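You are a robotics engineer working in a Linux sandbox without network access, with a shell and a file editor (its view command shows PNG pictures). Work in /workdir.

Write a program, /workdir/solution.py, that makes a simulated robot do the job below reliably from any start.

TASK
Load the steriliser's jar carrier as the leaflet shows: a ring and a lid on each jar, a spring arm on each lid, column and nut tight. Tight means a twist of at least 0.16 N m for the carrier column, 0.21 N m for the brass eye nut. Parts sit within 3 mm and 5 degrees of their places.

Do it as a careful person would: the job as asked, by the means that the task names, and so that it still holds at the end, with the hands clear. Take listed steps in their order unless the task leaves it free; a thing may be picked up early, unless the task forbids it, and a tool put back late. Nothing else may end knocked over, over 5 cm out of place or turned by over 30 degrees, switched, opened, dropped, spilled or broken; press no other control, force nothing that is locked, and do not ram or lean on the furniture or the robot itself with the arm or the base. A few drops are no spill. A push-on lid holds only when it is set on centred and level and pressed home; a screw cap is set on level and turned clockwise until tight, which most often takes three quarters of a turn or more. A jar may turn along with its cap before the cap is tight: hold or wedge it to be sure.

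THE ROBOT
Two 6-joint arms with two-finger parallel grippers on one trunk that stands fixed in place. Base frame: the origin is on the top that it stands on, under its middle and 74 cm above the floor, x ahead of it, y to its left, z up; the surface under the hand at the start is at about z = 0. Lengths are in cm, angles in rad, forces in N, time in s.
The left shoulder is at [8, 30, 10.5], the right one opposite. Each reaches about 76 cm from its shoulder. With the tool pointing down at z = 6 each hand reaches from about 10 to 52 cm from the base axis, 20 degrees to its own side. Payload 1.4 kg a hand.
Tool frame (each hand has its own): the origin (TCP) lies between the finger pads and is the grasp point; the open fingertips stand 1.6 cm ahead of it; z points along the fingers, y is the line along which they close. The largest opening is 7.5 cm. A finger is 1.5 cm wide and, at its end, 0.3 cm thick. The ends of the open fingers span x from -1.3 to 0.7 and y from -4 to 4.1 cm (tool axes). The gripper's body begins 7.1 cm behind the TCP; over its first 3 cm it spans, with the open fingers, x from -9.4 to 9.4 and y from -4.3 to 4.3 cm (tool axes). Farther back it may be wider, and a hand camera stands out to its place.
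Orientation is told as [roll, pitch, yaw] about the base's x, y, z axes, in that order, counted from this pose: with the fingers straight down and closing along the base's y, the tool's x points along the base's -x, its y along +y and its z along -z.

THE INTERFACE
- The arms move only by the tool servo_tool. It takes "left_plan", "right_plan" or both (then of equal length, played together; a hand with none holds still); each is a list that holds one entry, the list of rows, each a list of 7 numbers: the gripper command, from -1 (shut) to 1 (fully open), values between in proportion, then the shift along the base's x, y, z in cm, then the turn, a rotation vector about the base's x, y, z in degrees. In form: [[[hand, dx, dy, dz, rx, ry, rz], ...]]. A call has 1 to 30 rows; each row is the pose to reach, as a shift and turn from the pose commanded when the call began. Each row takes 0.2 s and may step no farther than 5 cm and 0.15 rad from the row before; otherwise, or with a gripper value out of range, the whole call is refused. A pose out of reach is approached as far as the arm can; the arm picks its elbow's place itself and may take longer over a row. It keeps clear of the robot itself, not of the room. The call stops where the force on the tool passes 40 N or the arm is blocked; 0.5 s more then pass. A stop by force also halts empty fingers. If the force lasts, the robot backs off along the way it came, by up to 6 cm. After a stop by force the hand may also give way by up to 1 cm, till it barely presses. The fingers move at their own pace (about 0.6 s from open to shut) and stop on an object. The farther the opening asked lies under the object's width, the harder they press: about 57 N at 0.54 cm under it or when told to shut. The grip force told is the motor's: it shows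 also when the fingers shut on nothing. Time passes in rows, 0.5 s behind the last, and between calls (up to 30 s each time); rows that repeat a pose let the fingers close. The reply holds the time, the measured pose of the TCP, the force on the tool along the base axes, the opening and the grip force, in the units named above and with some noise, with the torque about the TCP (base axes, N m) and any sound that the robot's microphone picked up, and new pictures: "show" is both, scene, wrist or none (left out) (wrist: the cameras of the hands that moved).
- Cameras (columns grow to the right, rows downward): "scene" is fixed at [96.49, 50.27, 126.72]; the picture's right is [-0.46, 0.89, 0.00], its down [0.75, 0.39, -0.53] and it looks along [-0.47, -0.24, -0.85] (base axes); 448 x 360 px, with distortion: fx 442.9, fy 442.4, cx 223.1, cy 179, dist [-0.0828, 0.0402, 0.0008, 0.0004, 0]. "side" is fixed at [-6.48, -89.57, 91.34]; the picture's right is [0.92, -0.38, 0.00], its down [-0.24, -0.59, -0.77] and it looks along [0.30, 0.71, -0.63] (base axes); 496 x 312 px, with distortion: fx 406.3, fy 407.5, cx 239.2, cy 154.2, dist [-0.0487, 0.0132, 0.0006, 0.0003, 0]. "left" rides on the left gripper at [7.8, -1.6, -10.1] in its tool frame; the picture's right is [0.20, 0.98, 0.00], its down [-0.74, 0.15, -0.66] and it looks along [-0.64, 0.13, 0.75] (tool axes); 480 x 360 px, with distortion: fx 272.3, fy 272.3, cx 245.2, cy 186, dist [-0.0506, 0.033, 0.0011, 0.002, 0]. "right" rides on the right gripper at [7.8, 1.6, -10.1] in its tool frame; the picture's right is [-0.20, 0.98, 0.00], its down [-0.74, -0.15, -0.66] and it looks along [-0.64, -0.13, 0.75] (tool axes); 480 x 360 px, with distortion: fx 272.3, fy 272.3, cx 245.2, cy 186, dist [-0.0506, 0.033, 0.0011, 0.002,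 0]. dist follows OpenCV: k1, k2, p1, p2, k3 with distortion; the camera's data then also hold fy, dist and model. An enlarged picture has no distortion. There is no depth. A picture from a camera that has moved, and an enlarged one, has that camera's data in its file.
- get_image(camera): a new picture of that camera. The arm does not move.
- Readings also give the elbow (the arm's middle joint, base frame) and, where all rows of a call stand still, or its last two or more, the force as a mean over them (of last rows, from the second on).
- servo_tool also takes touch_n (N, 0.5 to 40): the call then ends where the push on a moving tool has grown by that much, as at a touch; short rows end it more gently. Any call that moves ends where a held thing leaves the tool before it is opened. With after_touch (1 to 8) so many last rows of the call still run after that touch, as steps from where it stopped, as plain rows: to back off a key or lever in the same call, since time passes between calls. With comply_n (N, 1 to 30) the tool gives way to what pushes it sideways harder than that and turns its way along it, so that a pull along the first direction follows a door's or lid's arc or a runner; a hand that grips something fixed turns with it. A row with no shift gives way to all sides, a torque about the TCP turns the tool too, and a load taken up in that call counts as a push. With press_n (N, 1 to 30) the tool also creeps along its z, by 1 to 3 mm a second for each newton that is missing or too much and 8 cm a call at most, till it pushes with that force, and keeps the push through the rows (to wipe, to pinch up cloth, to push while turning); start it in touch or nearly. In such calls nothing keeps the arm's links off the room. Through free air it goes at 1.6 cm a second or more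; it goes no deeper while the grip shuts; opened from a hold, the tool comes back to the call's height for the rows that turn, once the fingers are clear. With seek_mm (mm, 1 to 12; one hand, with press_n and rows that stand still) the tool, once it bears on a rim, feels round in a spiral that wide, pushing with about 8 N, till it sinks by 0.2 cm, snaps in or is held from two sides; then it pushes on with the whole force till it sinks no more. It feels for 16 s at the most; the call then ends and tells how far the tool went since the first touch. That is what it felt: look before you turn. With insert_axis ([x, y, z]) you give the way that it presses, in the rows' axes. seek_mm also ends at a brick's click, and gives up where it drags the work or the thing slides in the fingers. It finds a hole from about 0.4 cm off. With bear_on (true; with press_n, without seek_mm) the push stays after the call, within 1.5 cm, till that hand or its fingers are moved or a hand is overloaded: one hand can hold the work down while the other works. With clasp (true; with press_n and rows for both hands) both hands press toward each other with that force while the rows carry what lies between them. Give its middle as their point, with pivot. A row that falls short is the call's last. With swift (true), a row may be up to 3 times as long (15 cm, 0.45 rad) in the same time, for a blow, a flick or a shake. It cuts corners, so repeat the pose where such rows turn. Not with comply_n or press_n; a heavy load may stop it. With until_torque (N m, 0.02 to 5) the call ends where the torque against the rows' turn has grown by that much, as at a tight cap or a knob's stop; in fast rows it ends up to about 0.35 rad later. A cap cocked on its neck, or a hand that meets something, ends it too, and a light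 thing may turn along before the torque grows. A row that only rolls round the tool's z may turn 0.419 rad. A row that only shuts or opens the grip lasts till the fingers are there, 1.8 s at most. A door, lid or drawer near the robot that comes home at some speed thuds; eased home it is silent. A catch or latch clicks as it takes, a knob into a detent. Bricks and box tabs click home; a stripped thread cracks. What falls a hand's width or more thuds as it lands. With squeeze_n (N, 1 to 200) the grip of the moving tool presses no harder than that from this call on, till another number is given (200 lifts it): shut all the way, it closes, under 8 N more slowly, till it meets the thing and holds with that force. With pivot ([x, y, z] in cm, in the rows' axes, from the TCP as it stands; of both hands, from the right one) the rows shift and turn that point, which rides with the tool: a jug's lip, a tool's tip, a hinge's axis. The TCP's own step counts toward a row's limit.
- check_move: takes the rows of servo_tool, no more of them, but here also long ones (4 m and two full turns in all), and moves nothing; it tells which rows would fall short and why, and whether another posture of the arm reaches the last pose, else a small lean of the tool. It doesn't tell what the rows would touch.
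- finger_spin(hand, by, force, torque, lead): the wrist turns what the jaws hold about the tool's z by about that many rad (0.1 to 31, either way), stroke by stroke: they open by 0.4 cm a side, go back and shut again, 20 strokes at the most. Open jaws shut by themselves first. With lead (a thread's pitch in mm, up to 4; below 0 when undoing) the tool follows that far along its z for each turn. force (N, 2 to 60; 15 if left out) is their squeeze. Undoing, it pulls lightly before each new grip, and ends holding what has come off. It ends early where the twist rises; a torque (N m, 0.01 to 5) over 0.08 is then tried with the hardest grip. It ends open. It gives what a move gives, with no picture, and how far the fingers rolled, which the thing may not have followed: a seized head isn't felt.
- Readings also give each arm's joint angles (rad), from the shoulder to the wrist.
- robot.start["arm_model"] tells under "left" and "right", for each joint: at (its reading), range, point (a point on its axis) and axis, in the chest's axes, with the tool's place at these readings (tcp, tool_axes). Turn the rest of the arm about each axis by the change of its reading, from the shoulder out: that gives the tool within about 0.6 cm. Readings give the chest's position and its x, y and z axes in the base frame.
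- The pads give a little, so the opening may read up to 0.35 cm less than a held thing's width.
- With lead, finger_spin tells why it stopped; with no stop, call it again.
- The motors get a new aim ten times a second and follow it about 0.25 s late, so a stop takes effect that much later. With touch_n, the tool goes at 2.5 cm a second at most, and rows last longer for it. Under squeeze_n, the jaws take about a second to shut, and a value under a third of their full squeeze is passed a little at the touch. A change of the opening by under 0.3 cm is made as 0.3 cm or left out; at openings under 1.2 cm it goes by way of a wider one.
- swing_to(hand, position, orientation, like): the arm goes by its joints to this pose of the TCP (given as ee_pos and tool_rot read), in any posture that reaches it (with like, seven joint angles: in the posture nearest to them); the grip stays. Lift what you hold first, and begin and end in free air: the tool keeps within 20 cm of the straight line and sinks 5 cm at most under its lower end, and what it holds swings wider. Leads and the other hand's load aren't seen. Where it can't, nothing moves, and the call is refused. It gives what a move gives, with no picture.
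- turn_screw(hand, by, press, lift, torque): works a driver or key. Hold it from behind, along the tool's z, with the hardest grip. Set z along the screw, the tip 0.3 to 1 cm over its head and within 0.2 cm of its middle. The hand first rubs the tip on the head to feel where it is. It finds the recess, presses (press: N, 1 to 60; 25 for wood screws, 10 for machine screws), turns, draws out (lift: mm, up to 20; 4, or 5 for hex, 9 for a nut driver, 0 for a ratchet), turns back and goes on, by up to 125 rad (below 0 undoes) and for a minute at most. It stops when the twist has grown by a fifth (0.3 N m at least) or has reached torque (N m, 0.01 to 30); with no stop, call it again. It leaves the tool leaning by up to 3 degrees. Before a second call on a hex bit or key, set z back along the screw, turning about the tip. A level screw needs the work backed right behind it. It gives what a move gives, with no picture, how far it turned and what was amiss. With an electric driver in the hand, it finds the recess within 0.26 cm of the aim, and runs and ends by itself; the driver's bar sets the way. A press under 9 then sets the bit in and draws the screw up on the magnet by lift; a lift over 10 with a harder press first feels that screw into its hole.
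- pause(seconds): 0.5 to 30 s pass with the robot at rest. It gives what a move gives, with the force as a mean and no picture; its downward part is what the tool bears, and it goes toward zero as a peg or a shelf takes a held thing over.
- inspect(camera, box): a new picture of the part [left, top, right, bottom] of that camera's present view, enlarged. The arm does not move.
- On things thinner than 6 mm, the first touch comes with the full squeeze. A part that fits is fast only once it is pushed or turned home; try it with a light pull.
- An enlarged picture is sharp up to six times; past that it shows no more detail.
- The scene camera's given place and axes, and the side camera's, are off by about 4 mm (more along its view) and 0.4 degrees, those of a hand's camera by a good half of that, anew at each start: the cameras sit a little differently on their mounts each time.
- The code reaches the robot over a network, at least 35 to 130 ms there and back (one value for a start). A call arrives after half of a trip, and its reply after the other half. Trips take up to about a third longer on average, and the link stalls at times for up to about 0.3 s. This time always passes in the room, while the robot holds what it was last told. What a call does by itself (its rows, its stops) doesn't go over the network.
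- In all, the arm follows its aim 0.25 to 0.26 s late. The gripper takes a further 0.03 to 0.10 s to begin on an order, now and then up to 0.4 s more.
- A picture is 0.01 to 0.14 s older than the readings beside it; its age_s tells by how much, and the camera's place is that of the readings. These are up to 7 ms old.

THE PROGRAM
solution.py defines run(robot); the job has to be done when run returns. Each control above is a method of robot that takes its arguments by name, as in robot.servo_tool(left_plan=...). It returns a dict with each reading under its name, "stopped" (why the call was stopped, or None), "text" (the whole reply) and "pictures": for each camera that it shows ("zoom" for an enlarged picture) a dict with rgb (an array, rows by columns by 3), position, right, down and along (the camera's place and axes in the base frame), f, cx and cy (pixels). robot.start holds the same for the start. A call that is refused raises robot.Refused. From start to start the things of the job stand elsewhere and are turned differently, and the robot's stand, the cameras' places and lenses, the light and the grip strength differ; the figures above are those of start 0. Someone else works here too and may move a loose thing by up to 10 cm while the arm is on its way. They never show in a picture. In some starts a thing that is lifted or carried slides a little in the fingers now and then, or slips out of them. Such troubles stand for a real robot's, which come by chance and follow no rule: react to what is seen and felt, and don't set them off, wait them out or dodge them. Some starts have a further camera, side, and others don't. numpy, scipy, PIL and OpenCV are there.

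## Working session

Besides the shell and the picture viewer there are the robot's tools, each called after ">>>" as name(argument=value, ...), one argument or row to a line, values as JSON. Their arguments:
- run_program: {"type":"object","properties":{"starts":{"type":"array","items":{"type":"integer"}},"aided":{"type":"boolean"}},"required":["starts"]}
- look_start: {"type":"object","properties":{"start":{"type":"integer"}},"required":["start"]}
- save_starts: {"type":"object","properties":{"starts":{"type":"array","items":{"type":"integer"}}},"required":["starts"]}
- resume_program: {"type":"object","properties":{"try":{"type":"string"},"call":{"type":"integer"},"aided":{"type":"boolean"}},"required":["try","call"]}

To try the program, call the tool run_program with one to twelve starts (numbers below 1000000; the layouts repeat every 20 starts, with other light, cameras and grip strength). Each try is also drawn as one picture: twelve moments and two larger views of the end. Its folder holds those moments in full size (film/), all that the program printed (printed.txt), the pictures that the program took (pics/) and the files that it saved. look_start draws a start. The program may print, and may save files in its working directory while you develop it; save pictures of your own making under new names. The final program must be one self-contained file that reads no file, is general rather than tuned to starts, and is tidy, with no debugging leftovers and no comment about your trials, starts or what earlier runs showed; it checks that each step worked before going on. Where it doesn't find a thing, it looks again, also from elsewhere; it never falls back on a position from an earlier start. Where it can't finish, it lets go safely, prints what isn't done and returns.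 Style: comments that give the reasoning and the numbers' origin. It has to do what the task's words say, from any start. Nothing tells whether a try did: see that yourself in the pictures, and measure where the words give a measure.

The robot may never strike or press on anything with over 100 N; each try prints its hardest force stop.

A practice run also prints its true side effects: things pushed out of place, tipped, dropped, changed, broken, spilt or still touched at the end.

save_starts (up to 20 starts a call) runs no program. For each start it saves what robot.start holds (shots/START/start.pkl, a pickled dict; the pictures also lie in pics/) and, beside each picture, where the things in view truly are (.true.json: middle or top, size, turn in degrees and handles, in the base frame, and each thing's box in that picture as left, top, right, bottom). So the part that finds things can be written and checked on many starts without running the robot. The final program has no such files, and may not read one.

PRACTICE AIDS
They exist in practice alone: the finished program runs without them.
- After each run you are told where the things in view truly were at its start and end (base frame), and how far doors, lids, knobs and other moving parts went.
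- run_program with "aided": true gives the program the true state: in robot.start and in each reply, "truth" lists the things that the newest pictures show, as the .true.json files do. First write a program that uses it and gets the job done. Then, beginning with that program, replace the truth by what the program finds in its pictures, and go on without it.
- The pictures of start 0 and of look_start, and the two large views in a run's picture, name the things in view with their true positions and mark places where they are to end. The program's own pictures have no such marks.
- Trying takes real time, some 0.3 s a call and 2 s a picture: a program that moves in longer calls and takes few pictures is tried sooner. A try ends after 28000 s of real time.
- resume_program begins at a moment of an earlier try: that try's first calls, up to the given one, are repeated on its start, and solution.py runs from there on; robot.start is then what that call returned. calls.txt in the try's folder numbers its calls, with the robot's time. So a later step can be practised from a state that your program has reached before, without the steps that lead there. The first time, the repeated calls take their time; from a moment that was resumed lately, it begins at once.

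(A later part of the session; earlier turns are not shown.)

```bash
cd /workdir; cat src/i_find.py src/j_scout.py src/l_run.py
```

```text
# ---------------------------------------------------------------- finding things

KINDS = (Ring, Lid, Nut, Jar, Spring, Column)


def hues(rgb):
    level = np.log(rgb.astype(np.float32) + 6)
    return np.stack([level[..., 0] - level[..., 1], level[..., 1] - level[..., 2], level.mean(-1)], -1)


def share(views, test, height, unless=None):
    """For each cell of the table, at a height, the share of the views that show a colour there, and their weight."""
    points, total, weight = Ground.points + height * Z, 0, 0
    for view in views:
        colours = np.moveaxis(hues(cv2.GaussianBlur(view.rgb, (0, 0), 0.7)) - view.grey, -1, 0)
        pixels, sight = view.pixels(points), view.pose[:3, 3] - points
        counts = view.sees(pixels) * (sight @ view.pose[:3, 2] < 0) * (30 / norm(sight)) ** 2
        if unless is not None:
            counts = counts * (1 - view.sample(unless(*colours).astype(np.float32), pixels))
        total, weight = total + counts * view.sample(test(*colours).astype(np.float32), pixels), weight + counts
    return total / (weight + 0.05), weight


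def disc(radius):
    return cv2.getStructuringElement(cv2.MORPH_ELLIPSE, (2 * round(radius / Ground.step) + 1,) * 2)


def map_ground(views, plate, feet):
    """The mats are the large blue patches; tall is what is large and neither table nor mat in nearly all views."""
    points = Ground.points
    on_plate = norm(flat(points - plate.middle)) < Plate.radius + 1
    blue = lambda red, yellow, light: (red < -0.1) & (yellow < -0.06)
    wood = lambda red, yellow, light: (red > 0.15) & (yellow > 0.2)
    patches = ((share(views, blue, MAT_TOP, Jar.coloured)[0] > 0.45) & ~on_plate).astype(np.uint8)
    patches = cv2.morphologyEx(cv2.morphologyEx(patches, cv2.MORPH_OPEN, disc(1)), cv2.MORPH_CLOSE, disc(1.5))
    mats = np.zeros_like(patches)
    for outline in cv2.findContours(patches, cv2.RETR_EXTERNAL, cv2.CHAIN_APPROX_NONE)[0]:
        if cv2.contourArea(outline) * Ground.step ** 2 > 150:
            cv2.fillConvexPoly(mats, (16 * cv2.boxPoints(cv2.minAreaRect(outline))).round().astype(np.int32), 1, shift=4)
    table, weight = share(views, wood, 0, Jar.coloured)
    by_robot = (points[..., 0] < 11) & (np.min([np.abs(points[..., 1] - y) for y in (0, *feet[:, 1])], 0) < 13)
    clear = ((table > 0.5) | (mats > 0) | on_plate) & ~by_robot
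    other = ((table < 0.2) & (weight > 0.2) & ~clear & (points[..., 0] > 11)).astype(np.uint8)
    tall = cv2.morphologyEx(cv2.morphologyEx(other, cv2.MORPH_CLOSE, disc(1.5)), cv2.MORPH_OPEN, disc(4)) > 0
    # Small things on the table are parts, which are kept track of by themselves.
    clear = cv2.morphologyEx(clear.astype(np.uint8), cv2.MORPH_CLOSE, disc(4)) > 0
    return Ground(mats > 0, tall, clear & ~tall)


def candidates(kind, views, heights, allowed):
    """Places where the views show a patch of a part's colour and shape, the best first."""
    side = np.arange(-10, 10.1, Ground.step)
    offsets = np.stack(np.broadcast_arrays(side[:, None], side, 0), -1)
    shapes = {}
    for spin in spins(24)[:12]:
        inside = kind.covers(*np.moveaxis(place(spin, offsets)[..., :2], -1, 0)).astype(np.uint8)
        around = cv2.dilate(inside, disc(2)) - cv2.dilate(inside, disc(1))
        shapes[inside.tobytes()] = inside / inside.sum() - 0.7 * around / around.sum()
    fits = []
    for height in heights:
        colour = share(views, kind.coloured, height)[0]
        # Seen at a slant, a tall part leaves a streak; the blur puts the peak in its middle.
        fit = np.max([cv2.filter2D(colour, -1, shape) for shape in shapes.values()], 0)
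        fits.append(cv2.GaussianBlur(fit, (0, 0), 3 if kind is Jar else 0.5) * allowed)
    best, found = np.max(fits, 0), []
    while best.max() > 0.15 and len(found) < kind.count + 7:
        cell = np.unravel_index(best.argmax(), best.shape)
        found.append((best[cell], Ground.points[cell] + Z * heights[np.argmax([fit[cell] for fit in fits])]))
        best[norm(Ground.points - Ground.points[cell]) < 3.5] = 0
    return found


def best_fit(kind, poses, views, doubt):
    """Fit a part from each of these poses, roughly; then the likeliest three in earnest."""
    if len(poses) > 3:
        rough = [fit_edges(kind, pose, views, doubt, (0.9, 0.6, 0.35, 0.2)) for pose in poses]
        poses = [pose for pose, _ in sorted(rough, key=lambda fit: -fit[1])[:3]]
    return max((fit_edges(kind, pose, views, doubt) for pose in poses), key=lambda fit: fit[1])


def identify(guess, views):
    """The pose of a part whose main body is about where a guess has it, and how well it agrees with the views."""
    kind, point = type(guess), guess.bulk

    def worth(view):
        shown = view.sees(view.pixels(guess.range)).mean()
        return (shown ** 3 * view.focal[0] / norm(view.pose[:3, 3] - point)
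                * ((point - view.pose[:3, 3]) @ view.pose[:3, 2] > 0))

    # However it is turned, it rests on the same ground.
    parts = [kind(frame(rotation=rotation)) for rotation in kind.attitudes()]
    groups = [[shifted(part.pose, flat(point - part.bulk) + Z * (guess.bottom - part.bottom))
               for part in parts if part.lies == lies] for lies in (False, True)]
    views, doubt = sorted(views, key=worth)[-3:], [0.7] * 3 + [kind.slope] * 2 + [0.15]
    fits = [best_fit(kind, group, views, doubt) for group in groups if group]
    # A jar's filling looks much the same standing or lying, and a jar lies only after a mishap.
    pose, score = max(fits, key=lambda fit: fit[1] * (0.7 if kind is Jar and kind(fit[0]).lies else 1))
    if kind is not Column:
        return pose, score
    # The column's long edges also fit some way along itself, and end for end: only its stud tells the ends apart.
    fits = [best_fit(kind, [pose @ frame(Z * slide) for slide in (0, -1.2, 1.2, -2.4, 2.4)], views, doubt)]
    if kind(pose).lies:
        fits.append(fit_edges(kind, fits[0][0] @ frame(Z * kind.body, rot(X * np.pi)), views, doubt))
    return max(fits, key=lambda fit: sum(agreement(Stud, fit[0] @ frame(Z * (kind.height - below)), view)
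                                         for below in (Stud.height, 2 * Stud.height) for view in views))


def detect(kind, views, room, heights, hints):
    """The parts of a kind that the views may show and the room doesn't know of yet, the likeliest first."""
    ground = room.ground
    # The leaflet has pictures of the parts and a grey border, and the robot's own foot plates are grey.
    allowed = np.where(ground.to_tall > 0, 1, 0.6) * (ground.to_tall > -1.5) * (ground.to_clear < 1)
    patches = candidates(kind, views, heights, allowed)
    if kind is Column:
        rise = Column.body - Column.radius
        patches += [(strength, point - rise * Z) for strength, point in candidates(ColumnTop, views, heights + rise, allowed)]
    found, usual = [], kind(frame(rotation=kind.attitudes()[0]))
    guesses = [(strength, kind(shifted(usual.pose, point - usual.bulk))) for strength, point in patches]
    for strength, guess in guesses + [(0.5, hint) for hint in hints]:
        if all(part.distance(guess.bulk) > 0.3 or not isinstance(part, kind) for part in room.parts):
            pose, score = identify(guess, views)
            if score > 0.6 * kind.sure:
                found.append((score + strength / 2, kind(pose)))
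    parts = []
    for _, part in sorted(found, key=lambda each: -each[0]):
        if not room.knows(part, parts):
            parts.append(part)
    return parts


# ---------------------------------------------------------------- looking

class Scout:
    """Finds out, with the hands' cameras, where the hands and the parts truly are."""

    def __init__(self, robot):
        self.arms = self.left, self.right = Arm(robot, "left"), Arm(robot, "right")
        self.room = Room(self.arms)
        self.plate, self.loaded = None, []
        self.random = np.random.default_rng(0)  # makes a second look or attempt differ from the first
        self.parked = set()
        self.phantoms = []  # parts that were made out from afar but did not show from near by

    def gets_to(self, arm, *poses):
        """Go to the first of these poses that there is a way to, if any."""
        self.parked.discard(arm)
        return any(q is not None and self.room.travel(arm, q) for q in map(arm.posture, poses))

    def go(self, arm, *poses):
        if not self.gets_to(arm, *poses):
            raise Failed(f"the {arm.side} arm finds no way to {poses[0][:3, 3].round()}")

    def park(self, arm):
        if arm not in self.parked:
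            self.go(arm, arm.leaning(arm.foot + 24 * heading(np.sign(arm.foot[1]) * 65 * DEG) + 20 * Z, 15 * DEG))
            self.parked.add(arm)

    def make_way(self, arm):
        """Get the other arm out of this one's way."""
        self.park(self.left if arm is self.right else self.right)
        self.parked.discard(arm)

    # -- calibration

    def spot_plate(self):
        """Look round with the left hand till the plate is found; gives its rough middle."""
        arm = self.left
        for (reach, height), direction in itertools.product(((20, 17), (32, 15)), (-20, 15, -50, 45)):
            outward = heading(direction * DEG)
            self.go(arm, arm.leaning(arm.foot + reach * outward + height * Z, 8 * DEG))
            found = find_plate(arm.look(), arm.tip + 10 * outward, 26)
            if found is not None:
                return flat(found[:3, 3])
        raise Failed("the carrier base was not found")

    def calibration_postures(self, arm, middle, count):
        """Postures that show the plate and differ as much as they can, in an order that makes short ways."""
        found, outward = [], rot(Z * bearing(middle - arm.foot))
        for _ in range(1500):
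            lean, side, roll, distance = self.random.uniform([-15, -35, -112, 24], [35, 35, 112, 42])
            tool = outward @ rot(-Y * lean * DEG) @ rot(X * side * DEG) @ rot(Z * roll * DEG) @ DOWN
            sight = tool @ arm.eye[:3, :3] @ unit(np.array([0, -0.25, 1]))  # above the fingertips
            pose = frame(middle - distance * sight - tool @ arm.eye[:3, 3], tool)
            # The leaflet stands beyond the plate; near the foot the hand would meet its own arm.
            reach = norm(flat(place(pose, HAND[:, :3]) - arm.foot))
            if (sight[2] < -0.6 and 13 < reach.min() and reach.max() < max(42, norm(middle - arm.foot) - 8)
                    and self.room.clearance(arm, [pose], hand_balls(OPENING))[0] > 2):
                q = arm.posture(pose)
                found += [] if q is None else [q]
            if len(found) > 6 * count:
                break
        chosen = found[:1]
        while len(chosen) < min(count, len(found)):
            chosen.append(max(found, key=lambda q: norm(np.array(chosen) - q).min()))
        return sorted(chosen, key=lambda q: q[5])

    def calibrate_arm(self, arm, middle, count, plate=None):
        """Learn an arm's errors, and its camera's white, from the plate. Gives the plate's pose,
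        or None if the views don't agree within 1 mm, as when the plate was moved meanwhile."""
        views, greys = [], []
        for q in self.calibration_postures(arm, middle, count):
            if self.room.travel(arm, q):
                view = arm.look(middle + circle(Plate.radius + 1, PLATE_TOP))
                view.plate = find_plate(view, middle, 15)
                if view.plate is not None:
                    pixels = view.pixels(place(view.plate, np.r_[circle(3, PLATE_TOP), circle(8, PLATE_TOP)]))
                    greys.append(hues(view.sample(view.rgb, pixels))[view.sees(pixels)])
                    views.append(view)
        if len(views) <= count / 2:
            return None
        plate, misfit = calibrate(arm, views, plate)
        arm.grey = np.median(np.concatenate(greys), 0)
        return plate if misfit < 0.1 else None

    def calibrate_arms(self):
        for _ in range(4):
            pose = self.calibrate_arm(self.left, self.spot_plate(), 12)
            self.park(self.left)
            if pose is None:
                continue
            self.make_way(self.right)
            agreed = self.calibrate_arm(self.right, pose[:3, 3], 8, pose) is not None
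            self.make_way(self.left)
            # The plate ties the two arms together only if it has stayed where it was.
            if agreed and norm(self.spot_plate() - flat(pose[:3, 3])) < 1:
                self.plate = Plate(pose)
                self.room.parts.append(self.plate)
                return
        raise Failed("the arms could not be calibrated on the carrier base")

    # -- looking round

    def lookouts(self, arm):
        """Tool poses to look from: above everything on the table, and too near the foot to meet the leaflet."""
        side = np.sign(arm.foot[1])
        tools = np.array([arm.leaning(arm.foot + reach * heading(side * direction * DEG) + Z * height, lean * DEG, roll * DEG)
                          for direction, reach, (height, lean), roll in itertools.product(
                              range(-75, 121, 15), (17, 24, 31, 38), ((15, 0), (19, 15), (23, 30)), (0, 55, -55, 105, -105))])
        tools = tools[arm.leeway(tools) > 0.05]
        tools = tools[norm(flat(place_all(tools, HAND[:, :3]) - arm.foot)).max(1) < 42]
        return tools[self.room.clearance(arm, tools, arm.balls, arm.held) > 2]

    def scan(self, arm, points, most):
        """Views that show each of these points about three times, picked greedily."""
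        self.make_way(arm)
        if not arm.held:
            arm.open_to(OPENING)
        tools, chosen, seen = self.lookouts(arm), [], np.zeros(len(points))
        # Beyond 7 pixels a cm a view shows no more of the parts' shapes.
        worth = np.array([np.minimum(arm.sharpness(tool, points) / 7, 1) * self.random.uniform(0.85, 1) for tool in tools])
        while len(chosen) < min(most, len(tools)):
            gains = np.sum(np.exp(-seen / 1.5) - np.exp(-(seen + worth) / 1.5), 1)
            if gains.max() < 0.01 * len(points):
                break
            chosen.append(arm.posture(tools[gains.argmax()]))
            seen += worth[gains.argmax()]
            worth[gains.argmax()] = 0
        chosen = [q for q in chosen if q is not None]
        while chosen:
            q = chosen.pop(int(np.argmin([norm(q - arm.q) for q in chosen])))
            if self.room.travel(arm, q):
                yield arm.look()

    def nearest_arm(self, point):
        return min(self.arms, key=lambda arm: norm(point - arm.foot))

    def look_down(self, arm, part):
        """Go to a lookout, near by if it can be, that shows a part well."""
        self.make_way(arm)
        tools = self.lookouts(arm)
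        sharpness = np.array([arm.sharpness(tool, part.range) for tool in tools])
        worth = ((sharpness.min(1) + 0.2 * sharpness.mean(1)) * self.random.uniform(0.9, 1, len(tools))
                 - 0.6 * norm(arm.postures(tools) - arm.q))
        self.go(arm, *tools[np.argsort(-worth)[:3]])

    def confirm(self, part, views, heights):
        """Take an enlarged picture of a part that was made out from afar, and settle how it lies."""
        kind, arm = type(part), self.nearest_arm(part.middle)
        self.look_down(arm, part)
        view = arm.look(np.r_[part.surround, part.range])
        polish = lambda pose: fit_edges(kind, pose, [view], [0.3] * 3 + [0.05] * 3)
        part.pose, score = polish(identify(part, views + [view])[0])
        if score < 1.2 * part.sure:
            # From afar it may have been misjudged altogether, so the new picture is also searched by itself.
            for other in detect(kind, [view], self.room, heights, ())[:1]:
                pose, rival = polish(other.pose)
                if rival > 1.15 * score:
                    part.pose, score = pose, rival
        return score > 0.9 * part.sure

    def missing(self, kind):
        return kind.count - sum(isinstance(part, kind) for part in self.room.parts)

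    def make_out(self, views, kinds, lifts=(0,), hints=()):
        """Enter the missing parts that the views show into the room: the likeliest from left to right, then the rest."""
        heights = {kind: kind.level + np.array(lifts) for kind in kinds if self.missing(kind)}
        found = [(max(rank + 1 - self.missing(kind), 0), -part.middle[1], part) for kind in heights
                 for rank, part in enumerate(detect(kind, views, self.room, heights[kind], hints))]
        for *_, part in sorted(found, key=lambda each: each[:2]):
            kind = type(part)
            # Once, a part may have been moved meanwhile; twice at one place, something only looks like it.
            if (self.missing(kind) and self.confirm(part, views, heights[kind]) and not self.room.knows(part)
                    and sum(isinstance(other, kind) and norm(other.bulk - part.bulk) < 5 for other in self.phantoms) < 2):
                self.room.parts.append(part)

    def survey(self):
        """Look over the whole table, from new places each time, until every part is found."""
        views = []
        for _ in range(3):
            self.room.unknown = max(self.room.unknown, TALLEST)
            for arm, (low, high) in ((self.left, (12, 80)), (self.right, (-42, 20))):
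                points = np.array(list(itertools.product(range(0, 67, 3), range(low, high, 3), [2.0])))
                views += self.scan(arm, points[np.abs(norm(flat(points - arm.foot)) - 37.5) < 26.5], 10)
            if not self.loaded:
                self.room.ground = map_ground(views, self.plate, np.array([arm.foot for arm in self.arms]))
            self.make_out(views, KINDS)
            if not any(map(self.missing, KINDS)):
                break
        self.room.unknown = 0.0

    def search(self, part):
        """Find a part again that was moved or has slipped: first round its last place, then everywhere."""
        arm = self.left if self.left.held else self.nearest_arm(part.middle)
        around = flat(part.middle) + 2 * Z + np.concatenate([circle(radius, 0, 4 * radius) for radius in (2, 6, 10, 14)])
        if part is self.plate:
            self.room.unknown = max([TALLEST] + [place(each.pose, each.hull)[:, 2].max() for each in self.loaded])
            for view in itertools.chain(*(self.scan(self.left, around, 4) for _ in range(2))):
                if self.move_plate(follow_plate(view, part.pose, 12)):
                    self.room.unknown = 0.0
                    return
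            raise Failed("the carrier base was not found again")
        self.room.parts.remove(part)
        self.phantoms += [] if part.proven else [part]
        self.room.unknown = TALLEST
        # It may have come down on the jars, if any are in the carrier; on the bare plate its colour hides the column.
        on_plate = norm(flat(part.middle - self.plate.middle)) < 14
        lifts = (0, Jar.shoulder) if on_plate and self.loaded else (0,)
        offsets = np.r_[[0 * X], circle(2.5, 0, 6), circle(5, 0, 12)][:None if on_plate and isinstance(part, Column) else 1]
        hints = [part] + [type(part)(shifted(part.pose, offset + Z * (MAT_TOP - part.bottom))) for offset in offsets]
        self.make_out(list(self.scan(arm, around, 5)), [type(part)], lifts, hints)
        if self.missing(type(part)):
            self.survey()
        self.room.unknown = 0.0

    # -- close looks

    def observe(self, arm, part, shift=0.5, tilt=0.1):
        """Fit a part, expected within this shift (cm) and tilt, to an enlarged picture; tells whether it shows."""
        kind, views, held = type(part), [arm.look(part.surround)], part is arm.held
        # A lying part is often seen end-on, which tells less of its height and slope than is known already.
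        freedom = np.array([1, 1, 0.35, 0.2, 0.2, 1] if part.lies and not held else [1] * 6)
        pose, score = fit_edges(kind, part.pose, views, np.repeat([shift, tilt], 3) * freedom)
        if not (held or part.lies):
            # The edges of what lies under glass can tilt a free fit, so the expected tilt gets fits of its own.
            pose, score = max((pose, score), *(fit_edges(kind, shifted(part.pose, offset), views, [0.2] * 3 + [0.01] * 3, FINE)
                                               for offset in (0 * X, *circle(0.2, 0, 6))), key=lambda fit: fit[1])
        # It may lie farther off than one fit reaches, and slides by up to 2 cm in the fingers.
        # Such a fit has to be clearly the better one.
        steps = np.r_[np.diag([1, 1, 1, 0.25, 0.25, 0.3]) * freedom, [np.r_[0, 0, 0, 0.5 * part.axis]]]
        starts = [shifted(turned(part.pose, rot(step[3:]), part.middle), step[:3]) for step in np.r_[steps, -steps]]
        starts += [shifted(part.pose, -2 * Z)] * held
        other, rival = best_fit(kind, starts, views, np.repeat([0.7, 0.15], 3) * freedom)
        if rival > max(1.2 * score, part.sure):
            pose, score = other, rival
        if score > 0.7 * part.sure:
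            part.pose, part.proven = pose, True
        return score > 0.7 * part.sure

    def examine(self, arm, part):
        if not self.observe(arm, part):
            raise Lost(part)

    def observe_held(self, arm):
        """See how the part sits in the fingers now, since it may have slid; tells whether it shows."""
        arm.held.pose = arm.pose @ arm.hold
        shows = self.observe(arm, arm.held, 0.2, 0.07)
        arm.hold = inverse(arm.pose) @ arm.held.pose
        return shows

    def observe_plate(self, arm):
        """Follow the plate's pose; tells whether enough of it shows."""
        view = arm.look(self.plate.pose[:3, 3] + circle(Plate.radius + 0.5, PLATE_TOP))
        load = [part for part in self.loaded if isinstance(part, (Jar, Lid))]
        return self.move_plate(follow_plate(view, self.plate.pose, 1.5, load))

    def observe_seat(self, arm, seat):
        """Find a seat by the plate and by the part under it, which has a millimetre of play.

        Where the jars hide the plate, that part alone has to do."""
        play, part = 0.1 if self.observe_plate(arm) else 0.5, seat.under
        seat.shift = np.zeros(3)
        if part is not None:
            pose, score = fit_edges(type(part), part.pose, [arm.look(part.surround)], [play / 2] * 3 + [0.003] * 3,
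                                    (0.1 + play, *FINE))
            if score > min(part.sure, 0.3):  # the held part covers half of it
                shift = place(pose, part.height * Z) - place(part.pose, part.height * Z)
                seat.shift = unit(shift) * min(norm(shift), play)
                return
        if play > 0.1:
            raise Lost(self.plate)

    def move_plate(self, pose):
        """Take over a new pose of the plate, if there is one, for all that is on it too."""
        if pose is not None:
            change = pose @ inverse(self.plate.pose)
            for part in (self.plate, *self.loaded):
                part.pose = change @ part.pose
        return pose is not None


def run(robot):
    job = Job(robot)
    try:
        job.calibrate_arms()
        job.survey()
        job.load()
        print("The carrier is loaded.")
    except (Failed, robot.Refused) as failure:
        print(f"Not done: {failure}. On the carrier so far: {[part.name for part in job.loaded]}")
    for step in (job.empty_hands, *(lambda arm=arm: job.park(arm) for arm in job.arms)):
        try:
            step()
        except (Failed, robot.Refused) as failure:
            print(f"Not tidied up: {failure}")
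```

```bash
cd /workdir; grep -H DROP runs/043*/log.txt | sed 's/runs\/043_start//; s/log.txt://; s/  */ /g; s/array//g' | cut -c1-170
```

```text
121/#393 v102 DROP jar [ 4.6 -4.5 11.8] -> [(([ 3.9, -5.3, 4.3]), 75)]
121/#570 v147 DROP jar [-4.5 4.6 8.7] -> [(([-4.6, 4.6, 4.3]), 0)]
121/#828 v219 DROP lid [-9.7 -3.4 11.7] -> [(([-9.8, -4.1, 1.7]), 24)]
121/#882 v236 DROP spring [ 3.9 1.6 14.8] -> [(([4.5, 0. , 3.9]), 26)]
122/#182 v70 DROP column [-0.1 12.5 12.9] -> [(([ 5.7, 17.4, 2.3]), 80)]
122/#455 v118 DROP jar [-4.5 -4.6 17.2] -> [(([-17.3, 2.8, 2.7]), 90)]
122/#586 v151 DROP ring [ 4.4 -4.4 12.2] -> [(([ 4.6, -4.5, 7. ]), 0)]
122/#732 v194 DROP lid [ 2.5 1.7 16.2] -> [(([2.6, 1.7, 8.3]), 4)]
122/#792 v211 DROP lid [ -0.8 -10.2 12.1] -> [(([ -0.8, -10.5, 1.2]), 13)]
122/#954 v254 DROP eye nut [-9.4 -6.7 17.4] -> [(([-14.3, -5.8, 1.1]), 117)]
123/#393 v103 DROP jar [-1.8 6.6 12.3] -> [(([0.2, 8.9, 4.3]), 0)]
123/#585 v153 DROP lid [ 4.7 -4.8 10.2] -> [(([ 4.5, -4.5, 7.8]), 0)]
123/#668 v178 DROP lid [-3.7 -5.6 10.5] -> [(([ -0.3, -11.9, 1. ]), 168)]
124/#180 v70 DROP column [-3.6 5.3 11. ] -> [(([-3.8, 5.2, 6.1]), 0)]
124/#487 v149 DROP jar [ 4.8 1.4 15.8] -> [(([15. , -6.1, 3.6]), 119), (([-2.9, 33.7, 4.2]), 0)]
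124/#759 v224 DROP lid [ 7.2 -6.1 13.2] -> [(([10.2, -9.8, 0.7]), 180)]
126/#161 v65 DROP column [ 2.8 10.6 11. ] -> [(([12.4, 10. , 1.3]), 92)]
126/#414 v108 DROP jar [4.5 6.1 9.9] -> [(([4.6, 3.4, 4.3]), 75)]
128/#412 v101 DROP jar [ 4.5 -4.6 14.3] -> [(([ 4.5, -4.5, 4.3]), 0)]
128/#463 v119 DROP jar [ 6. 7.2 10. ] -> [(([ 6.6, 13.5, 2.8]), 90)]
128/#730 v188 DROP lid [ 4.9 -12. 8.9] -> [(([ 4.8, -12.1, 0.8]), 0)]
128/#818 v213 DROP lid [ 0.1 -12. 12.5] -> [(([-0.4, -9.3, 1.5]), 0)]
130/#462 v124 DROP ring [ 3. -9.6 10.4] -> [(([ 6.5, -14. , 0.6]), 170)]
130/#542 v149 DROP ring [ 4.3 4.5 14.7] -> [(([4.5, 4.5, 7. ]), 0)]
130/#730 v210 DROP lid [ 7.7 -5.8 14.1] -> [(([18.2, -9.1, 0.7]), 180)]
131/#161 v65 DROP column [ 1.1 4. 10.4] -> [(([-5.6, 4.1, 2.7]), 99)]
131/#459 v119 DROP jar [ 6.9 7.2 19.6] -> [(([ 8.6, 12. , 2.7]), 90)]
131/#755 v201 DROP lid [ 9.4 -3.8 11.4] -> [(([16. , 5.7, 0.6]), 180)]
132/#165 v65 DROP column [ 1.8 3.8 10.1] -> [(([-5.2, 0.1, 2.3]), 93)]
136/#161 v65 DROP column [-1.9 8. 11.5] -> [(([5.3, 4.1, 2.7]), 99)]
136/#395 v105 DROP jar [ 3.4 3.6 17.4] -> [(([13.4, 14.1, 2.7]), 90)]
136/#576 v152 DROP ring [ 2.5 -11. 9.8] -> [(([ 2.6, -10.8, 1. ]), 0)]
136/#664 v177 DROP ring [-4.9 -4.4 10.2] -> [(([-4.7, -4.5, 7. ]), 0)]
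136/#723 v196 DROP lid [ 4.5 -4.7 11.2] -> [(([ 4.4, -4.6, 7.8]), 0)]
136/#776 v213 DROP lid [ 6.6 -9.4 16.8] -> [(([ 7.1, -10.8, 1.1]), 166)]
137/#322 v83 DROP jar [1.4 8.7 9.8] -> [(([ 5.2, 15.2, 2.8]), 89)]
137/#459 v120 DROP jar [-3.5 -4.6 14.1] -> [(([-13.8, -11.9, 2.7]), 90)]
137/#620 v165 DROP ring [ -0.9 -10.2 12.5] -> [(([ -0.9, -10.1, 0.7]), 14)]
139/#183 v70 DROP column [-1.4 11.7 12. ] -> [(([ 8.5, 13.2, 1.3]), 92)]
139/#507 v131 DROP jar [-4.4 -4.4 8.7] -> [(([-4.6, -4.5, 4.3]), 0)]
139/#600 v158 DROP ring [-4.6 4.1 14.9] -> [(([-4.6, 4. , 7.5]), 16)]
139/#671 v177 DROP lid [10.4 -0. 11.9] -> [(([10.7, -0.2, 1.2]), 13)]
139/#819 v220 DROP spring [ 3.8 5.1 15.4] -> [(([4. , 9.7, 1.5]), 6)]
```

```bash
cd /workdir; cat src/b_arm.py src/g_room.py
```

```text
# ---------------------------------------------------------------- the arms

OPENING = 7.5
EMPTY = 0.25  # under this opening the fingers hold nothing: the thinnest part is 0.7, and the pads give 0.35
JOINTS = [0, 1, 3, 4, 5, 6]  # the third of the seven readings belongs to no joint
WRIST = np.array([-4.4, 0, -16.7])  # where the last two axes cross, in the tool's axes, by the arm's model
# How far (rad) a joint stays behind its aim through friction, measured by stepping each one.
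FRICTION = np.array([11, 16, 17, 20, 21, 15]) / 1000
SCATTER = 0.0025  # by this much it changes from one move to the next
STIFFNESS = np.array([80, 80, 80, 10, 10, 10]) * 100  # N cm per rad, from the joints' lag against a push
# What the readings don't know of: the joints' zeros, how far the middle four sag for each cm of
# the hand's lever, a tilt of the foot, a shift of the wrist and one of the foot. The usual values
# and their spread come from calibrating on many pictures of the plate.
USUAL_ERRORS = np.r_[0, 0.01, [0] * 4, 0, 5e-5, 7e-4, 8e-4, 0, -0.01, [0] * 6]
ERROR_SPREAD = np.r_[0.02, 0.015, 0.02, [0.04] * 3, 5e-5, 1.5e-4, 3e-4, 3e-4, 0.012, 0.012, [0.08] * 3, 0.7, 0.7, 0.25]
# Corners of one finger in the tool's axes, y counted from its inner face, measured in pictures
# that one hand took of the other: a straight edge on the camera's side, a wide fin on the other.
FINGER = np.array([[0.7, -0.05, 1.6], [0.7, 0.4, 1.6], [-0.8, -0.05, 1.6], [-0.8, 0.4, 1.6], [0.7, 2.5, -5.2],
                   [0.7, 2.5, -7.5], [0.7, 0.0, -7.5], [-9.5, -0.05, -5.7], [-9.5, 2.5, -7.5]])
# The hand behind the fingers as balls (x, y, z, radius) in the tool's axes: its body, the camera
# of either hand with its bracket, and the wrist's motors.
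HAND = np.array([[x, y, -8.2, 1.6] for x in (-7.8, -4.4, -0.9) for y in (-2.8, 0, 2.8)]
                + [[7.8, -1.6, -10.3, 1.9], [7.8, 1.6, -10.3, 1.9], [3.5, 0, -11, 1.8]]
                + [[-4.4, 0, -12, 3.3], [-4.4, 0, -16.7, 3.8], [-8.4, 0, -16.7, 3.8]])
# One finger likewise, y counted from its inner face, in rows from the tip to the root of the fin.
FINGER_BALLS = np.array([[x, radius, z, radius] for z, fin, radius, count in
                         ((1.4, -0.5, 0.2, 2), (0.5, -1.2, 0.3, 3), (-0.6, -2.0, 0.4, 3), (-2.0, -3.0, 0.55, 4),
                          (-3.6, -4.3, 0.8, 4), (-5.2, -6.4, 1.05, 4), (-6.8, -8.4, 1.25, 4))
                         for x in np.linspace(fin, 0.7 - radius, count)])


def hand_balls(width):
    one = FINGER_BALLS + [0, min(width, OPENING) / 2, 0, 0]
    return np.r_[HAND, one, one * [1, -1, 1, 1]]


class Arm:
    """One arm: its kinematics, corrected by calibration, and moves that allow for joint friction."""

    def __init__(self, robot, side):
        self.robot, self.side = robot, side
        model, chest = robot.start["arm_model"][side], np.array(robot.start["chest position"])
        self.zero = np.array(model["at"])[JOINTS]
        self.limits = np.array(model["range"])[JOINTS].T
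        self.points = np.array(model["point"])[JOINTS] + chest
        self.axes = unit(np.array(model["axis"])[JOINTS])
        self.tool = frame(model["tcp"] + chest, Rotation.from_matrix(np.transpose(model["tool_axes"])).as_matrix())
        self.foot = flat(self.points[0])
        self.errors = USUAL_ERRORS
        self.mount = np.eye(4)  # where the camera truly sits, seen from where it is said to sit
        self.grey = np.zeros(3)  # the hues with which it shows the plate's bare steel
        self.grip = 1.0
        self.held, self.hold = None, None  # the part in the fingers, and its pose in the tool's axes
        self.q = self.zero
        self.read(robot.start)
        self.slack, self.way = FRICTION.copy(), np.zeros(6)  # each joint's friction, and how it last turned
        self.spread = np.tile(np.diag([0.0, 0.003 ** 2]), (6, 1, 1))
        self.forget_aim()
        self.lens = self.mounted(View(robot.start["pictures"][side]))
        self.eye = self.lens.on_tool

    # -- kinematics

    def chain(self, q):
        """The tool's pose as the motors read it, with a point and the direction of each joint's axis."""
        rotation, origin, points, axes = np.eye(3), np.zeros(3), np.empty((6, 3)), np.empty((6, 3))
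        for i in range(6):
            points[i], axes[i] = rotation @ self.points[i] + origin, rotation @ self.axes[i]
            rotation = rotation @ rot(self.axes[i] * (q[i] - self.zero[i]))
            origin = points[i] - rotation @ self.points[i]
        return frame(origin, rotation) @ self.tool, points, axes

    def true_chain(self, q, errors=None):
        errors = self.errors if errors is None else errors
        pose, points, axes = self.chain(q + errors[:6])
        sweeps = cross(axes, pose[:3, 3] - points)
        sag = np.r_[0, errors[6:10], 0] * cross(axes, points - place(pose, -10 * Z))[:, 2]
        tilt = np.r_[errors[10:12], 0]
        wrist = np.c_[axes[4], cross(axes[5], axes[4]), axes[5]]
        shift = sag @ sweeps + cross(tilt, pose[:3, 3] - self.foot) + wrist @ errors[12:15] + errors[15:]
        return frame(pose[:3, 3] + shift, rot(sag @ axes + tilt) @ pose[:3, :3]), points, axes

    @property
    def pose(self):
        return self.true_chain(self.q)[0]

    @property
    def tip(self):
        return self.pose[:3, 3]

    @property
    def balls(self):
        """The hand with what it holds."""
        load = place(self.hold, self.held.hull) if self.held else np.empty((0, 3))
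        return np.r_[hand_balls(self.width), np.c_[load, np.full(len(load), 0.2)]]

    def solve(self, goal, seed=None, chain=None, margin=0.035):
        """Joint angles for a pose, kept a friction band off the joints' ends; None if out of reach."""
        chain, q = chain or self.true_chain, self.q if seed is None else seed
        last = np.inf
        for step in range(40):
            pose, points, axes = chain(q)
            miss = np.r_[goal[:3, 3] - pose[:3, 3], 20 * rotvec(goal[:3, :3] @ pose[:3, :3].T)]
            if norm(miss) < 0.003 and (step or np.all(np.abs(q - self.limits.mean(0))
                                                      < np.ptp(self.limits, axis=0) / 2 - margin)):
                return q
            if step > 5 and norm(miss) > 0.98 * last:
                break
            last = norm(miss)
            jacobian = np.r_[cross(axes, pose[:3, 3] - points).T, 20 * axes.T]
            change = np.linalg.solve(jacobian.T @ jacobian + 0.05 * np.eye(6), jacobian.T @ miss)
            q = np.clip(q + change / max(1, np.abs(change).max() / 0.6),
                        self.limits[0] + margin, self.limits[1] - margin)
        return None

    def postures(self, tools):
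        """Joint angles for many poses at once, with the elbow up; in closed form, so good to a degree or two."""
        square = np.array([0, 0, 1, 1, 1, 0]) * np.pi / 2  # here every joint's axis lies along one of the base's
        pose, points, axes = self.chain(square)
        in_plane = lambda point: point[0] - self.foot[0] + 1j * point[2]
        shoulder, elbow, forearm, crossing = map(in_plane, (*points[1:4], place(pose, WRIST)))
        upper, lower = elbow - shoulder, forearm - elbow
        wrists = tools[:, :3, :3] @ WRIST + tools[:, :3, 3] - self.foot
        direction = bearing(wrists.T)
        turn = Rotation.from_rotvec(np.outer(-direction, Z)).as_matrix() @ tools[:, :3, :3] @ pose[:3, :3].T
        pitch = np.arctan2(turn[:, 0, 2], turn[:, 2, 2])
        span = norm(wrists[:, :2]) + 1j * wrists[:, 2] + (forearm - crossing) * np.exp(-1j * pitch) - shoulder
        cosine = (np.abs(span) ** 2 - abs(upper) ** 2 - abs(lower) ** 2) / (2 * abs(upper) * abs(lower))
        bend = np.angle(lower / upper) + np.arccos(np.clip(cosine, -1, 1))
        lift = np.angle((upper + lower * np.exp(-1j * bend)) / span)
        turns = np.c_[direction, lift, bend, pitch - lift - bend,
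                      -np.arcsin(np.clip(turn[:, 1, 2], -1, 1)), np.arctan2(turn[:, 1, 0], turn[:, 1, 1])]
        return square - self.errors[:6] + turns * np.sum(axes * [Z, Y, Y, Y, X, Z], 1).round()

    def leeway(self, tools):
        """For each pose, how far (rad) the joints stay from their ends; the elbow is to stay bent by 0.25."""
        q = self.postures(tools)
        return np.minimum(q - self.limits[0] - [0, 0, 0.25, 0, 0, 0], self.limits[1] - q).min(1)

    def posture(self, goal):
        return self.solve(goal, np.clip(self.postures(goal[None])[0], *self.limits))

    def leaning(self, position, lean=0.0, roll=0.0):
        """The tool at a position, leaning away from the shoulder and rolled about its own axis."""
        outward = rot(Z * bearing(position - self.foot))
        return frame(position, outward @ rot(-Y * lean) @ rot(Z * roll) @ DOWN)

    # -- readings

    def read(self, reply):
        reading = lambda name: np.array(reply[f"{self.side}_{name}"])
        self.told = frame(reading("ee_pos"), Rotation.from_euler("xyz", reading("tool_rot")).as_matrix() @ DOWN)
        angles = reading("joint angles")[JOINTS]
        exact = self.solve(self.told, angles, self.chain, -0.1)  # the pose is told more finely than the angles
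        self.q = angles if exact is None else exact
        self.width, self.force = float(reading("width")), reading("wrist_force")
        self.torque = reading("ft_torque")
        self.reply = reply
        return reply

    def forget_aim(self):
        """After a call that steers by itself, the aim is only known to lie near the joints."""
        self.aim = self.q.copy()
        self.spread[:, 0, :], self.spread[:, :, 0] = 0, 0
        self.spread[:, 0, 0] = FRICTION ** 2

    def learn_friction(self, before, last_aim, way):
        """Kalman update of the middle and the half width of each joint's friction band."""
        drift = 0.001 + 0.01 * min(np.abs(self.q - before).max(), 0.4)
        for j in range(6):
            miss = last_aim[j] - self.slack[j] * way[j] - self.q[j]
            # A miss beyond the friction's own scatter comes from a load, which shifts the whole band.
            self.spread[j] += np.diag([drift ** 2 + max(miss ** 2 - (2 * SCATTER) ** 2, 0), (0.4 * drift) ** 2])
            moved = (self.q[j] - before[j]) * way[j] > 0.002
            if abs(way[j]) == 1 and (moved or miss * way[j] > 0):
                row = np.array([1.0, way[j]])
                gain = self.spread[j] @ row / (row @ self.spread[j] @ row + SCATTER ** 2)
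                self.aim[j] -= gain[0] * miss
                self.slack[j] = np.clip(self.slack[j] + gain[1] * miss, 0.5 * FRICTION[j], 1.6 * FRICTION[j])
                self.spread[j] -= np.outer(gain, row @ self.spread[j])
        self.aim = np.clip(self.aim, self.q - self.slack, self.q + self.slack)

    # -- moves

    def send(self, aims, **options):
        """Command these joint aims, one a row, with rows put between where a step would be too long."""
        poses, last = [], self.aim
        for aim in aims:
            aim = np.clip(aim, self.limits[0] + 0.004, self.limits[1] - 0.004)
            a, b = self.chain(last)[0], self.chain(aim)[0]
            count = int(max(norm(b[:3, 3] - a[:3, 3]) / 4.5, norm(rotvec(b @ inverse(a))) / 0.135)) + 1
            poses += [last + (aim - last) * (i + 1) / count for i in range(count)]
            last = aim
        for batch in np.array_split(np.array(poses), (len(poses) + 29) // 30):
            start = self.chain(self.aim)[0]
            rows = [[self.grip, *(pose[:3, 3] - start[:3, 3]), *rotvec(pose @ inverse(start)) / DEG]
                    for pose in (self.chain(aim)[0] for aim in batch)]
            self.read(self.robot.servo_tool(**{self.side + "_plan": [np.array(rows).tolist()]}, **options))
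            self.aim = batch[-1].copy()
            if self.reply["stopped"]:
                self.forget_aim()
            if self.held and ("left the tool" in str(self.reply["stopped"]) or self.width < EMPTY):
                raise Lost(self.let_go())
            if self.reply["stopped"]:
                return False
        return True

    def bias(self, q, push=0.0):
        """How far the aims must lead the joints to bear the held part and to push it down (N) as well."""
        pose, points, axes = self.chain(q)
        middle = place(pose @ self.hold, Z * self.held.height / 2) if self.held else pose[:3, 3]
        return cross(axes, middle - points)[:, 2] * ((self.held.weight if self.held else 0) - push) / STIFFNESS

    def follow(self, path, free=True, push=(0, 0), **options):
        """Move through these joint angles, each aim leading its joint by the friction band.

        The last row puts the aim back in the middle of the band, where the joint stays at rest.
        With free=False the tool may be held up by something, so the end says nothing about friction.
        push is the downward force at the start and the end of the way."""
        before, last, way, aims = self.q, self.q, np.zeros(6), []
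        for q, force in zip(path, np.linspace(*push, len(path) + 1)[1:]):
            way = np.clip(way + (q - last) / 0.0007, -1, 1)
            bias = self.bias(q, force)
            aims.append(q + bias + self.slack * way)
            last = q
        self.way = np.where(way == 0, self.way, way)
        if not self.send(aims + [aims[-1]] * 2 + [last + bias], **options):
            return False
        if np.abs(self.q - last).max() > 0.12:  # the robot ended the call early
            self.forget_aim()
            return False
        if free:
            self.aim -= bias
            self.learn_friction(before, aims[-1] - bias, way)
            self.aim += bias
        return True

    def straight(self, goals, step=1.5, start=None, seed=None):
        """Joint angles along straight lines through the poses; None if a part is out of reach."""
        path, last = [self.q if seed is None else seed], self.pose if start is None else start
        for goal in goals:
            length = max(norm(goal[:3, 3] - last[:3, 3]), 20 * norm(rotvec(goal @ inverse(last))))
            count = int(length / step) + 1
            for i in range(count):
                q = self.solve(blend(last, goal, (i + 1) / count), path[-1], margin=0.012)
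                if q is None:
                    return None
                path.append(q)
            last = goal
        return path[1:]

    def line(self, *goals, step=1.5, **options):
        path = self.straight(goals, step)
        if path is None:
            raise Failed(f"the {self.side} arm cannot reach along its way")
        return self.follow(path, **options)

    def miss(self, goal, point, twist):
        """The error of a point that rides with the tool, and what each joint does to it.

        Height counts half, a radian of tilt as 4 cm and one about the vertical as `twist` cm."""
        weights = np.array([1, 1, 0.5, 4, 4, twist])
        pose, points, axes = self.true_chain(self.q)
        return (weights * np.r_[place(goal, point) - place(pose, point), rotvec(goal @ inverse(pose))],
                weights[:, None] * np.r_[cross(axes, place(pose, point) - points).T, axes.T])

    def edge_to(self, goal, point=np.zeros(3), twist=1.0, **options):
        """One small move toward a pose. Each joint that moves adds its scatter, twice that if it
        turns back, so only those move that help."""
        miss, jacobian = self.miss(goal, point, twist)
        choices = []
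        for used in itertools.product((0, 1), repeat=6):
            part = jacobian * used
            change = np.linalg.solve(part.T @ part + 0.3 * np.eye(6), part.T @ miss)
            scatter = SCATTER * np.where(change * self.way < 0, 2, 1)
            beyond = np.any(np.abs(self.q + change - self.limits.mean(0)) > np.ptp(self.limits, axis=0) / 2 - 0.01)
            choices.append((np.sum((part @ change - miss) ** 2) + np.sum((part * scatter) ** 2) + beyond, change))
        change = min(choices[1:], key=lambda choice: choice[0])[1]
        steps = int(np.abs(change).max() / 0.02) + 1
        return self.follow([self.q + change * (i + 1) / steps for i in range(steps)], **options)

    def settle(self, goal, point=np.zeros(3), twist=1.0, within=0.1, tries=4, **options):
        for _ in range(tries):
            if norm(self.miss(goal, point, twist)[0]) > within:
                self.edge_to(goal, point, twist, **options)

    def let_go(self):
        """Count the held part as standing where the hand now has it."""
        part, self.held = self.held, None
        part.pose = self.pose @ self.hold
        return part

    def open_to(self, width, rows=1, **options):
        self.grip = float(np.clip(2 * width / OPENING - 1, -1, 1))
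        self.send([self.aim] * rows, **options)

    # -- the hand's camera

    def camera(self, tool):
        return tool @ self.eye @ self.mount

    def look(self, points=None):
        """The hand camera's view, at its calibrated pose; enlarged round the points, if any are given."""
        if points is None:
            picture = self.robot.get_image(camera=self.side)["pictures"][self.side]
        else:
            pixels = self.lens.pixels(points, self.camera(self.pose))
            low, high = pixels.min(0), pixels.max(0)
            size = self.lens.size * np.clip(np.max((high - low) / self.lens.size), 1 / 6, 1)
            corner = np.clip((low + high - size) / 2, 0, self.lens.size - size)
            box = [int(round(v)) for v in (*corner, *(corner + size))]
            picture = self.robot.inspect(camera=self.side, box=box)["pictures"]["zoom"]
        return self.mounted(View(picture))

    def mounted(self, view):
        """Put a view just taken at its calibrated pose, and mark what the hand hides in it."""
        view.q, view.on_tool, view.grey = self.q, inverse(self.told) @ view.pose, self.grey
        view.pose = self.pose @ view.on_tool @ self.mount
        body = np.array(list(itertools.product((0.7, -3), (-7, 7), (-6.5, -8.5))))
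        fingers = [(FINGER + [0, self.width / 2, 0]) * [1, side, 1] for side in (1, -1)]
        for corners in (body, *fingers):
            view.hide(place(self.pose, corners))
        return view

    def sharpness(self, tool, points):
        """The pixels per cm with which the open hand's camera would show level ground at these points."""
        camera = self.camera(tool)
        sight = camera[:3, 3] - points
        shown = self.lens.sees(self.lens.pixels(points, camera)) & (sight @ camera[:3, 2] < 0)
        return shown * self.lens.focal[0] / norm(sight) * np.sqrt(np.maximum(unit(sight)[:, 2], 0))


# ---------------------------------------------------------------- getting about

MAT_TOP = 0.8
TALLEST = 8.5  # a jar that stands askew on a mat


class Ground:
    """The table from above, in cells of 0.5 cm: the mats, tall things (leaflet, cloth), and clear ground."""
    step = 0.5
    points = np.stack(np.broadcast_arrays(np.arange(-10, 72, step)[:, None], np.arange(-50, 88, step), 0.0), -1)

    def __init__(self, mats, tall, clear):
        self.to_mat, self.to_tall, self.to_clear = map(self.distances, (mats, tall, clear))

    def distances(self, region):
        """For each cell the distance to a region, counted below zero inside it."""
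        outside = lambda mask: np.minimum(cv2.distanceTransform(mask.astype(np.uint8), cv2.DIST_L2, 5), 200)
        return self.step * (outside(~region) - outside(region))

    def at(self, field, points):
        cells = ((points[..., :2] - self.points[0, 0, :2]) / self.step).round().astype(int)
        cells = np.clip(cells, 0, np.array(field.shape) - 1)
        return field[cells[..., 0], cells[..., 1]]

    def height(self, points):
        return MAT_TOP * (self.at(self.to_mat, points) < 0)

    def distance(self, points):
        beside, above = self.at(self.to_mat, points), points[..., 2] - MAT_TOP
        to_mat = np.hypot(np.maximum(beside, 0), np.maximum(above, 0)) + np.minimum(np.maximum(beside, above), 0)
        return np.minimum(points[..., 2], to_mat)


class Room:
    """What is known to stand on the table, and ways for the arms that keep clear of it."""

    def __init__(self, arms):
        self.arms, self.parts = arms, []
        self.ground = None
        self.unknown = TALLEST  # while a part is missing from the map, anything this high may stand anywhere
        self.daring = 0.0  # how much closer to its own foot than usual a hand may be planned

    def knows(self, part, others=()):
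        """Whether a part that was made out in pictures is one that is on the map already."""
        return any(isinstance(other, type(part)) and norm(part.bulk - other.bulk) < 2.5 + 2 * isinstance(part, Jar)
                   for other in (*self.parts, *others))

    def clearance(self, arm, poses, balls, skip=None, arms=True):
        """For each pose of an arm's tool, the least gap between these balls and anything else."""
        points = place_all(poses, balls[:, :3])
        # The robot's own guard stops a hand about 6 cm from the pole's axis, 6.7 from its foot's, 12 from the other's,
        # and 5.3 from the middle line of a foot plate, as check_move tells.
        gaps = [norm(points[..., :2]) - 6, points[..., 2] - self.unknown]
        if self.ground is not None:
            # Tall things are mapped with all that they hide, so they are shunned but forbid nothing.
            to_tall = self.ground.at(self.ground.to_tall, points) - balls[:, 3]
            gaps += [self.ground.distance(points), np.maximum(to_tall, 0.9 + 0.06 * np.maximum(to_tall, -9)) + balls[:, 3]]
        low, high = points.min((0, 1)), points.max((0, 1))
        gaps += [part.distance(points) for part in self.parts
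                 if part is not skip and norm(part.middle - np.clip(part.middle, low, high)) < part.radius + 10]
        for other in self.arms:
            local = points - other.foot
            gaps += [norm(local - Z * np.clip(local[..., 2:], 0, 11)) - (6.7 - self.daring if other is arm else 12),
                     norm(local - Y * np.clip(local[..., 1:2], -8, 8) - 2 * Z) - 5.3 + self.daring]
            if arms and other is not arm:
                pose, joints, _ = other.true_chain(other.q)
                line = np.r_[joints[1:], [pose[:3, 3]]]
                gaps.append(cKDTree(np.linspace(line[:-1], line[1:], 5).reshape(-1, 3)).query(points)[0] - 12)
        return (np.min(gaps, 0) - balls[:, 3]).min(1)

    def awkwardness(self, arm, tools, part, width, rise=2.5, slack=0.0):
        """What speaks against taking or leaving a part at each of these tool poses; infinite if it can't be done.

        The slack (cm) eases the limits at a high cost, so that a plan is not given up for the scatter of one more look."""
        leeway = np.min([arm.leeway(drawn_back(tools, *way)) for way in ((0, 0), (3, 0.5), (0, rise))], 0)
        costs, reached = np.full(len(tools), np.inf), leeway > 0.06 - min(slack / 10, 0.025)
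        if reached.any():
            balls, tools = hand_balls(width), tools[reached]
            tips = balls[:, 2] > -1  # these are meant to come close to the ground
            hand = np.minimum(*(self.clearance(arm, drawn_back(tools, back), balls[~tips], part, False) for back in (0, 3)))
            fingers = self.clearance(arm, tools, balls[tips], part, False)
            cost = (np.maximum(2 - hand, 0) ** 2 + 2 * np.maximum(0.8 - fingers, 0) ** 2
                    + 4 * np.maximum(0.35 - leeway[reached], 0))
            lack = np.max([0.3 - hand, -0.25 - fingers, 0 * hand], 0)
            costs[reached] = np.where(lack <= slack, cost + 10 * lack, np.inf)
        return costs

    @staticmethod
    def escapes(arm, q):
        """Postures that lead away from one: back along the fingers, and up, leaning outward as far as it takes."""
        pose = arm.true_chain(q)[0]
        outward = flat(pose[:3, 3] - arm.foot)
        leans = [rot(cross(unit(outward), Z) * lean * DEG) @ pose[:3, :3] for lean in (0, 8, 16, 25, 35, -10, -20)]
        choices = [[drawn_back(pose, back)] for back in (3, 7)]
        for height, reach in itertools.product((0, 10, 14, 18, 22), {norm(outward), np.clip(norm(outward), 24, 33)}):
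            position = arm.foot + reach * unit(outward) + Z * max(height, pose[2, 3] + 2.5)
            if height == 0 or height > pose[2, 3] + 4:
                choices.append([frame(position, lean) for lean in leans])
        found = []
        for poses in map(np.array, choices):
            found += [arm.solve(goal, q) for goal in poses[arm.leeway(poses) > 0.04][:1]]
        return [q for q in found if q is not None]

    def route(self, arm, goal):
        """Joint angles along a short way to a posture, with 2 cm to everything if that can be; None if there is none."""
        nodes = np.array([arm.q, goal, *self.escapes(arm, arm.q), *self.escapes(arm, goal)])
        ends = np.array([arm.true_chain(q)[0] for q in nodes[:2]])
        end_gaps = self.clearance(arm, ends, arm.balls, arm.held)
        # About how far (cm) the hand moves; the last term keeps the number of corners down.
        costs = norm((nodes[:, None] - nodes) * [36, 30, 24, 15, 12, 12]) + 1
        checked = {}
        while True:
            lengths, toward = dijkstra(costs, indices=1, return_predecessors=True)
            if np.isinf(lengths[0]):
                return None
            legs = [(0, toward[0])]
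            while legs[-1][1] != 1:
                legs.append((legs[-1][1], toward[legs[-1][1]]))
            if all(leg in checked for leg in legs):
                return [q for leg in legs for q in checked[leg]]
            for a, b in set(legs) - set(checked):
                path = np.linspace(nodes[a], nodes[b], int(costs[a, b] / 2.5) + 2)
                poses = np.array([arm.true_chain(q)[0] for q in path])
                gaps = self.clearance(arm, poses, arm.balls, arm.held)
                # Next to either end the way needs no more room than that end has.
                near = np.min(end_gaps + 0.3 * norm(poses[:, None, :3, 3] - ends[:, :3, 3]), 1)
                checked[a, b], checked[b, a] = path[1:], path[-2::-1]
                costs[a, b] = costs[b, a] = (np.inf if np.any(gaps < np.minimum(0.3, near - 0.4)) else
                                             costs[a, b] + 25 * np.maximum(np.minimum(2, near) - gaps, 0).sum())

    def travel(self, arm, goal):
        """Go to these joint angles; tells whether there was a way."""
        for _ in range(3):
            path = self.route(arm, goal)
            if path is None:
                return False
            arm.follow(path)
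            if np.abs(arm.q - goal).max() < 0.12:
                return True
        return False
```

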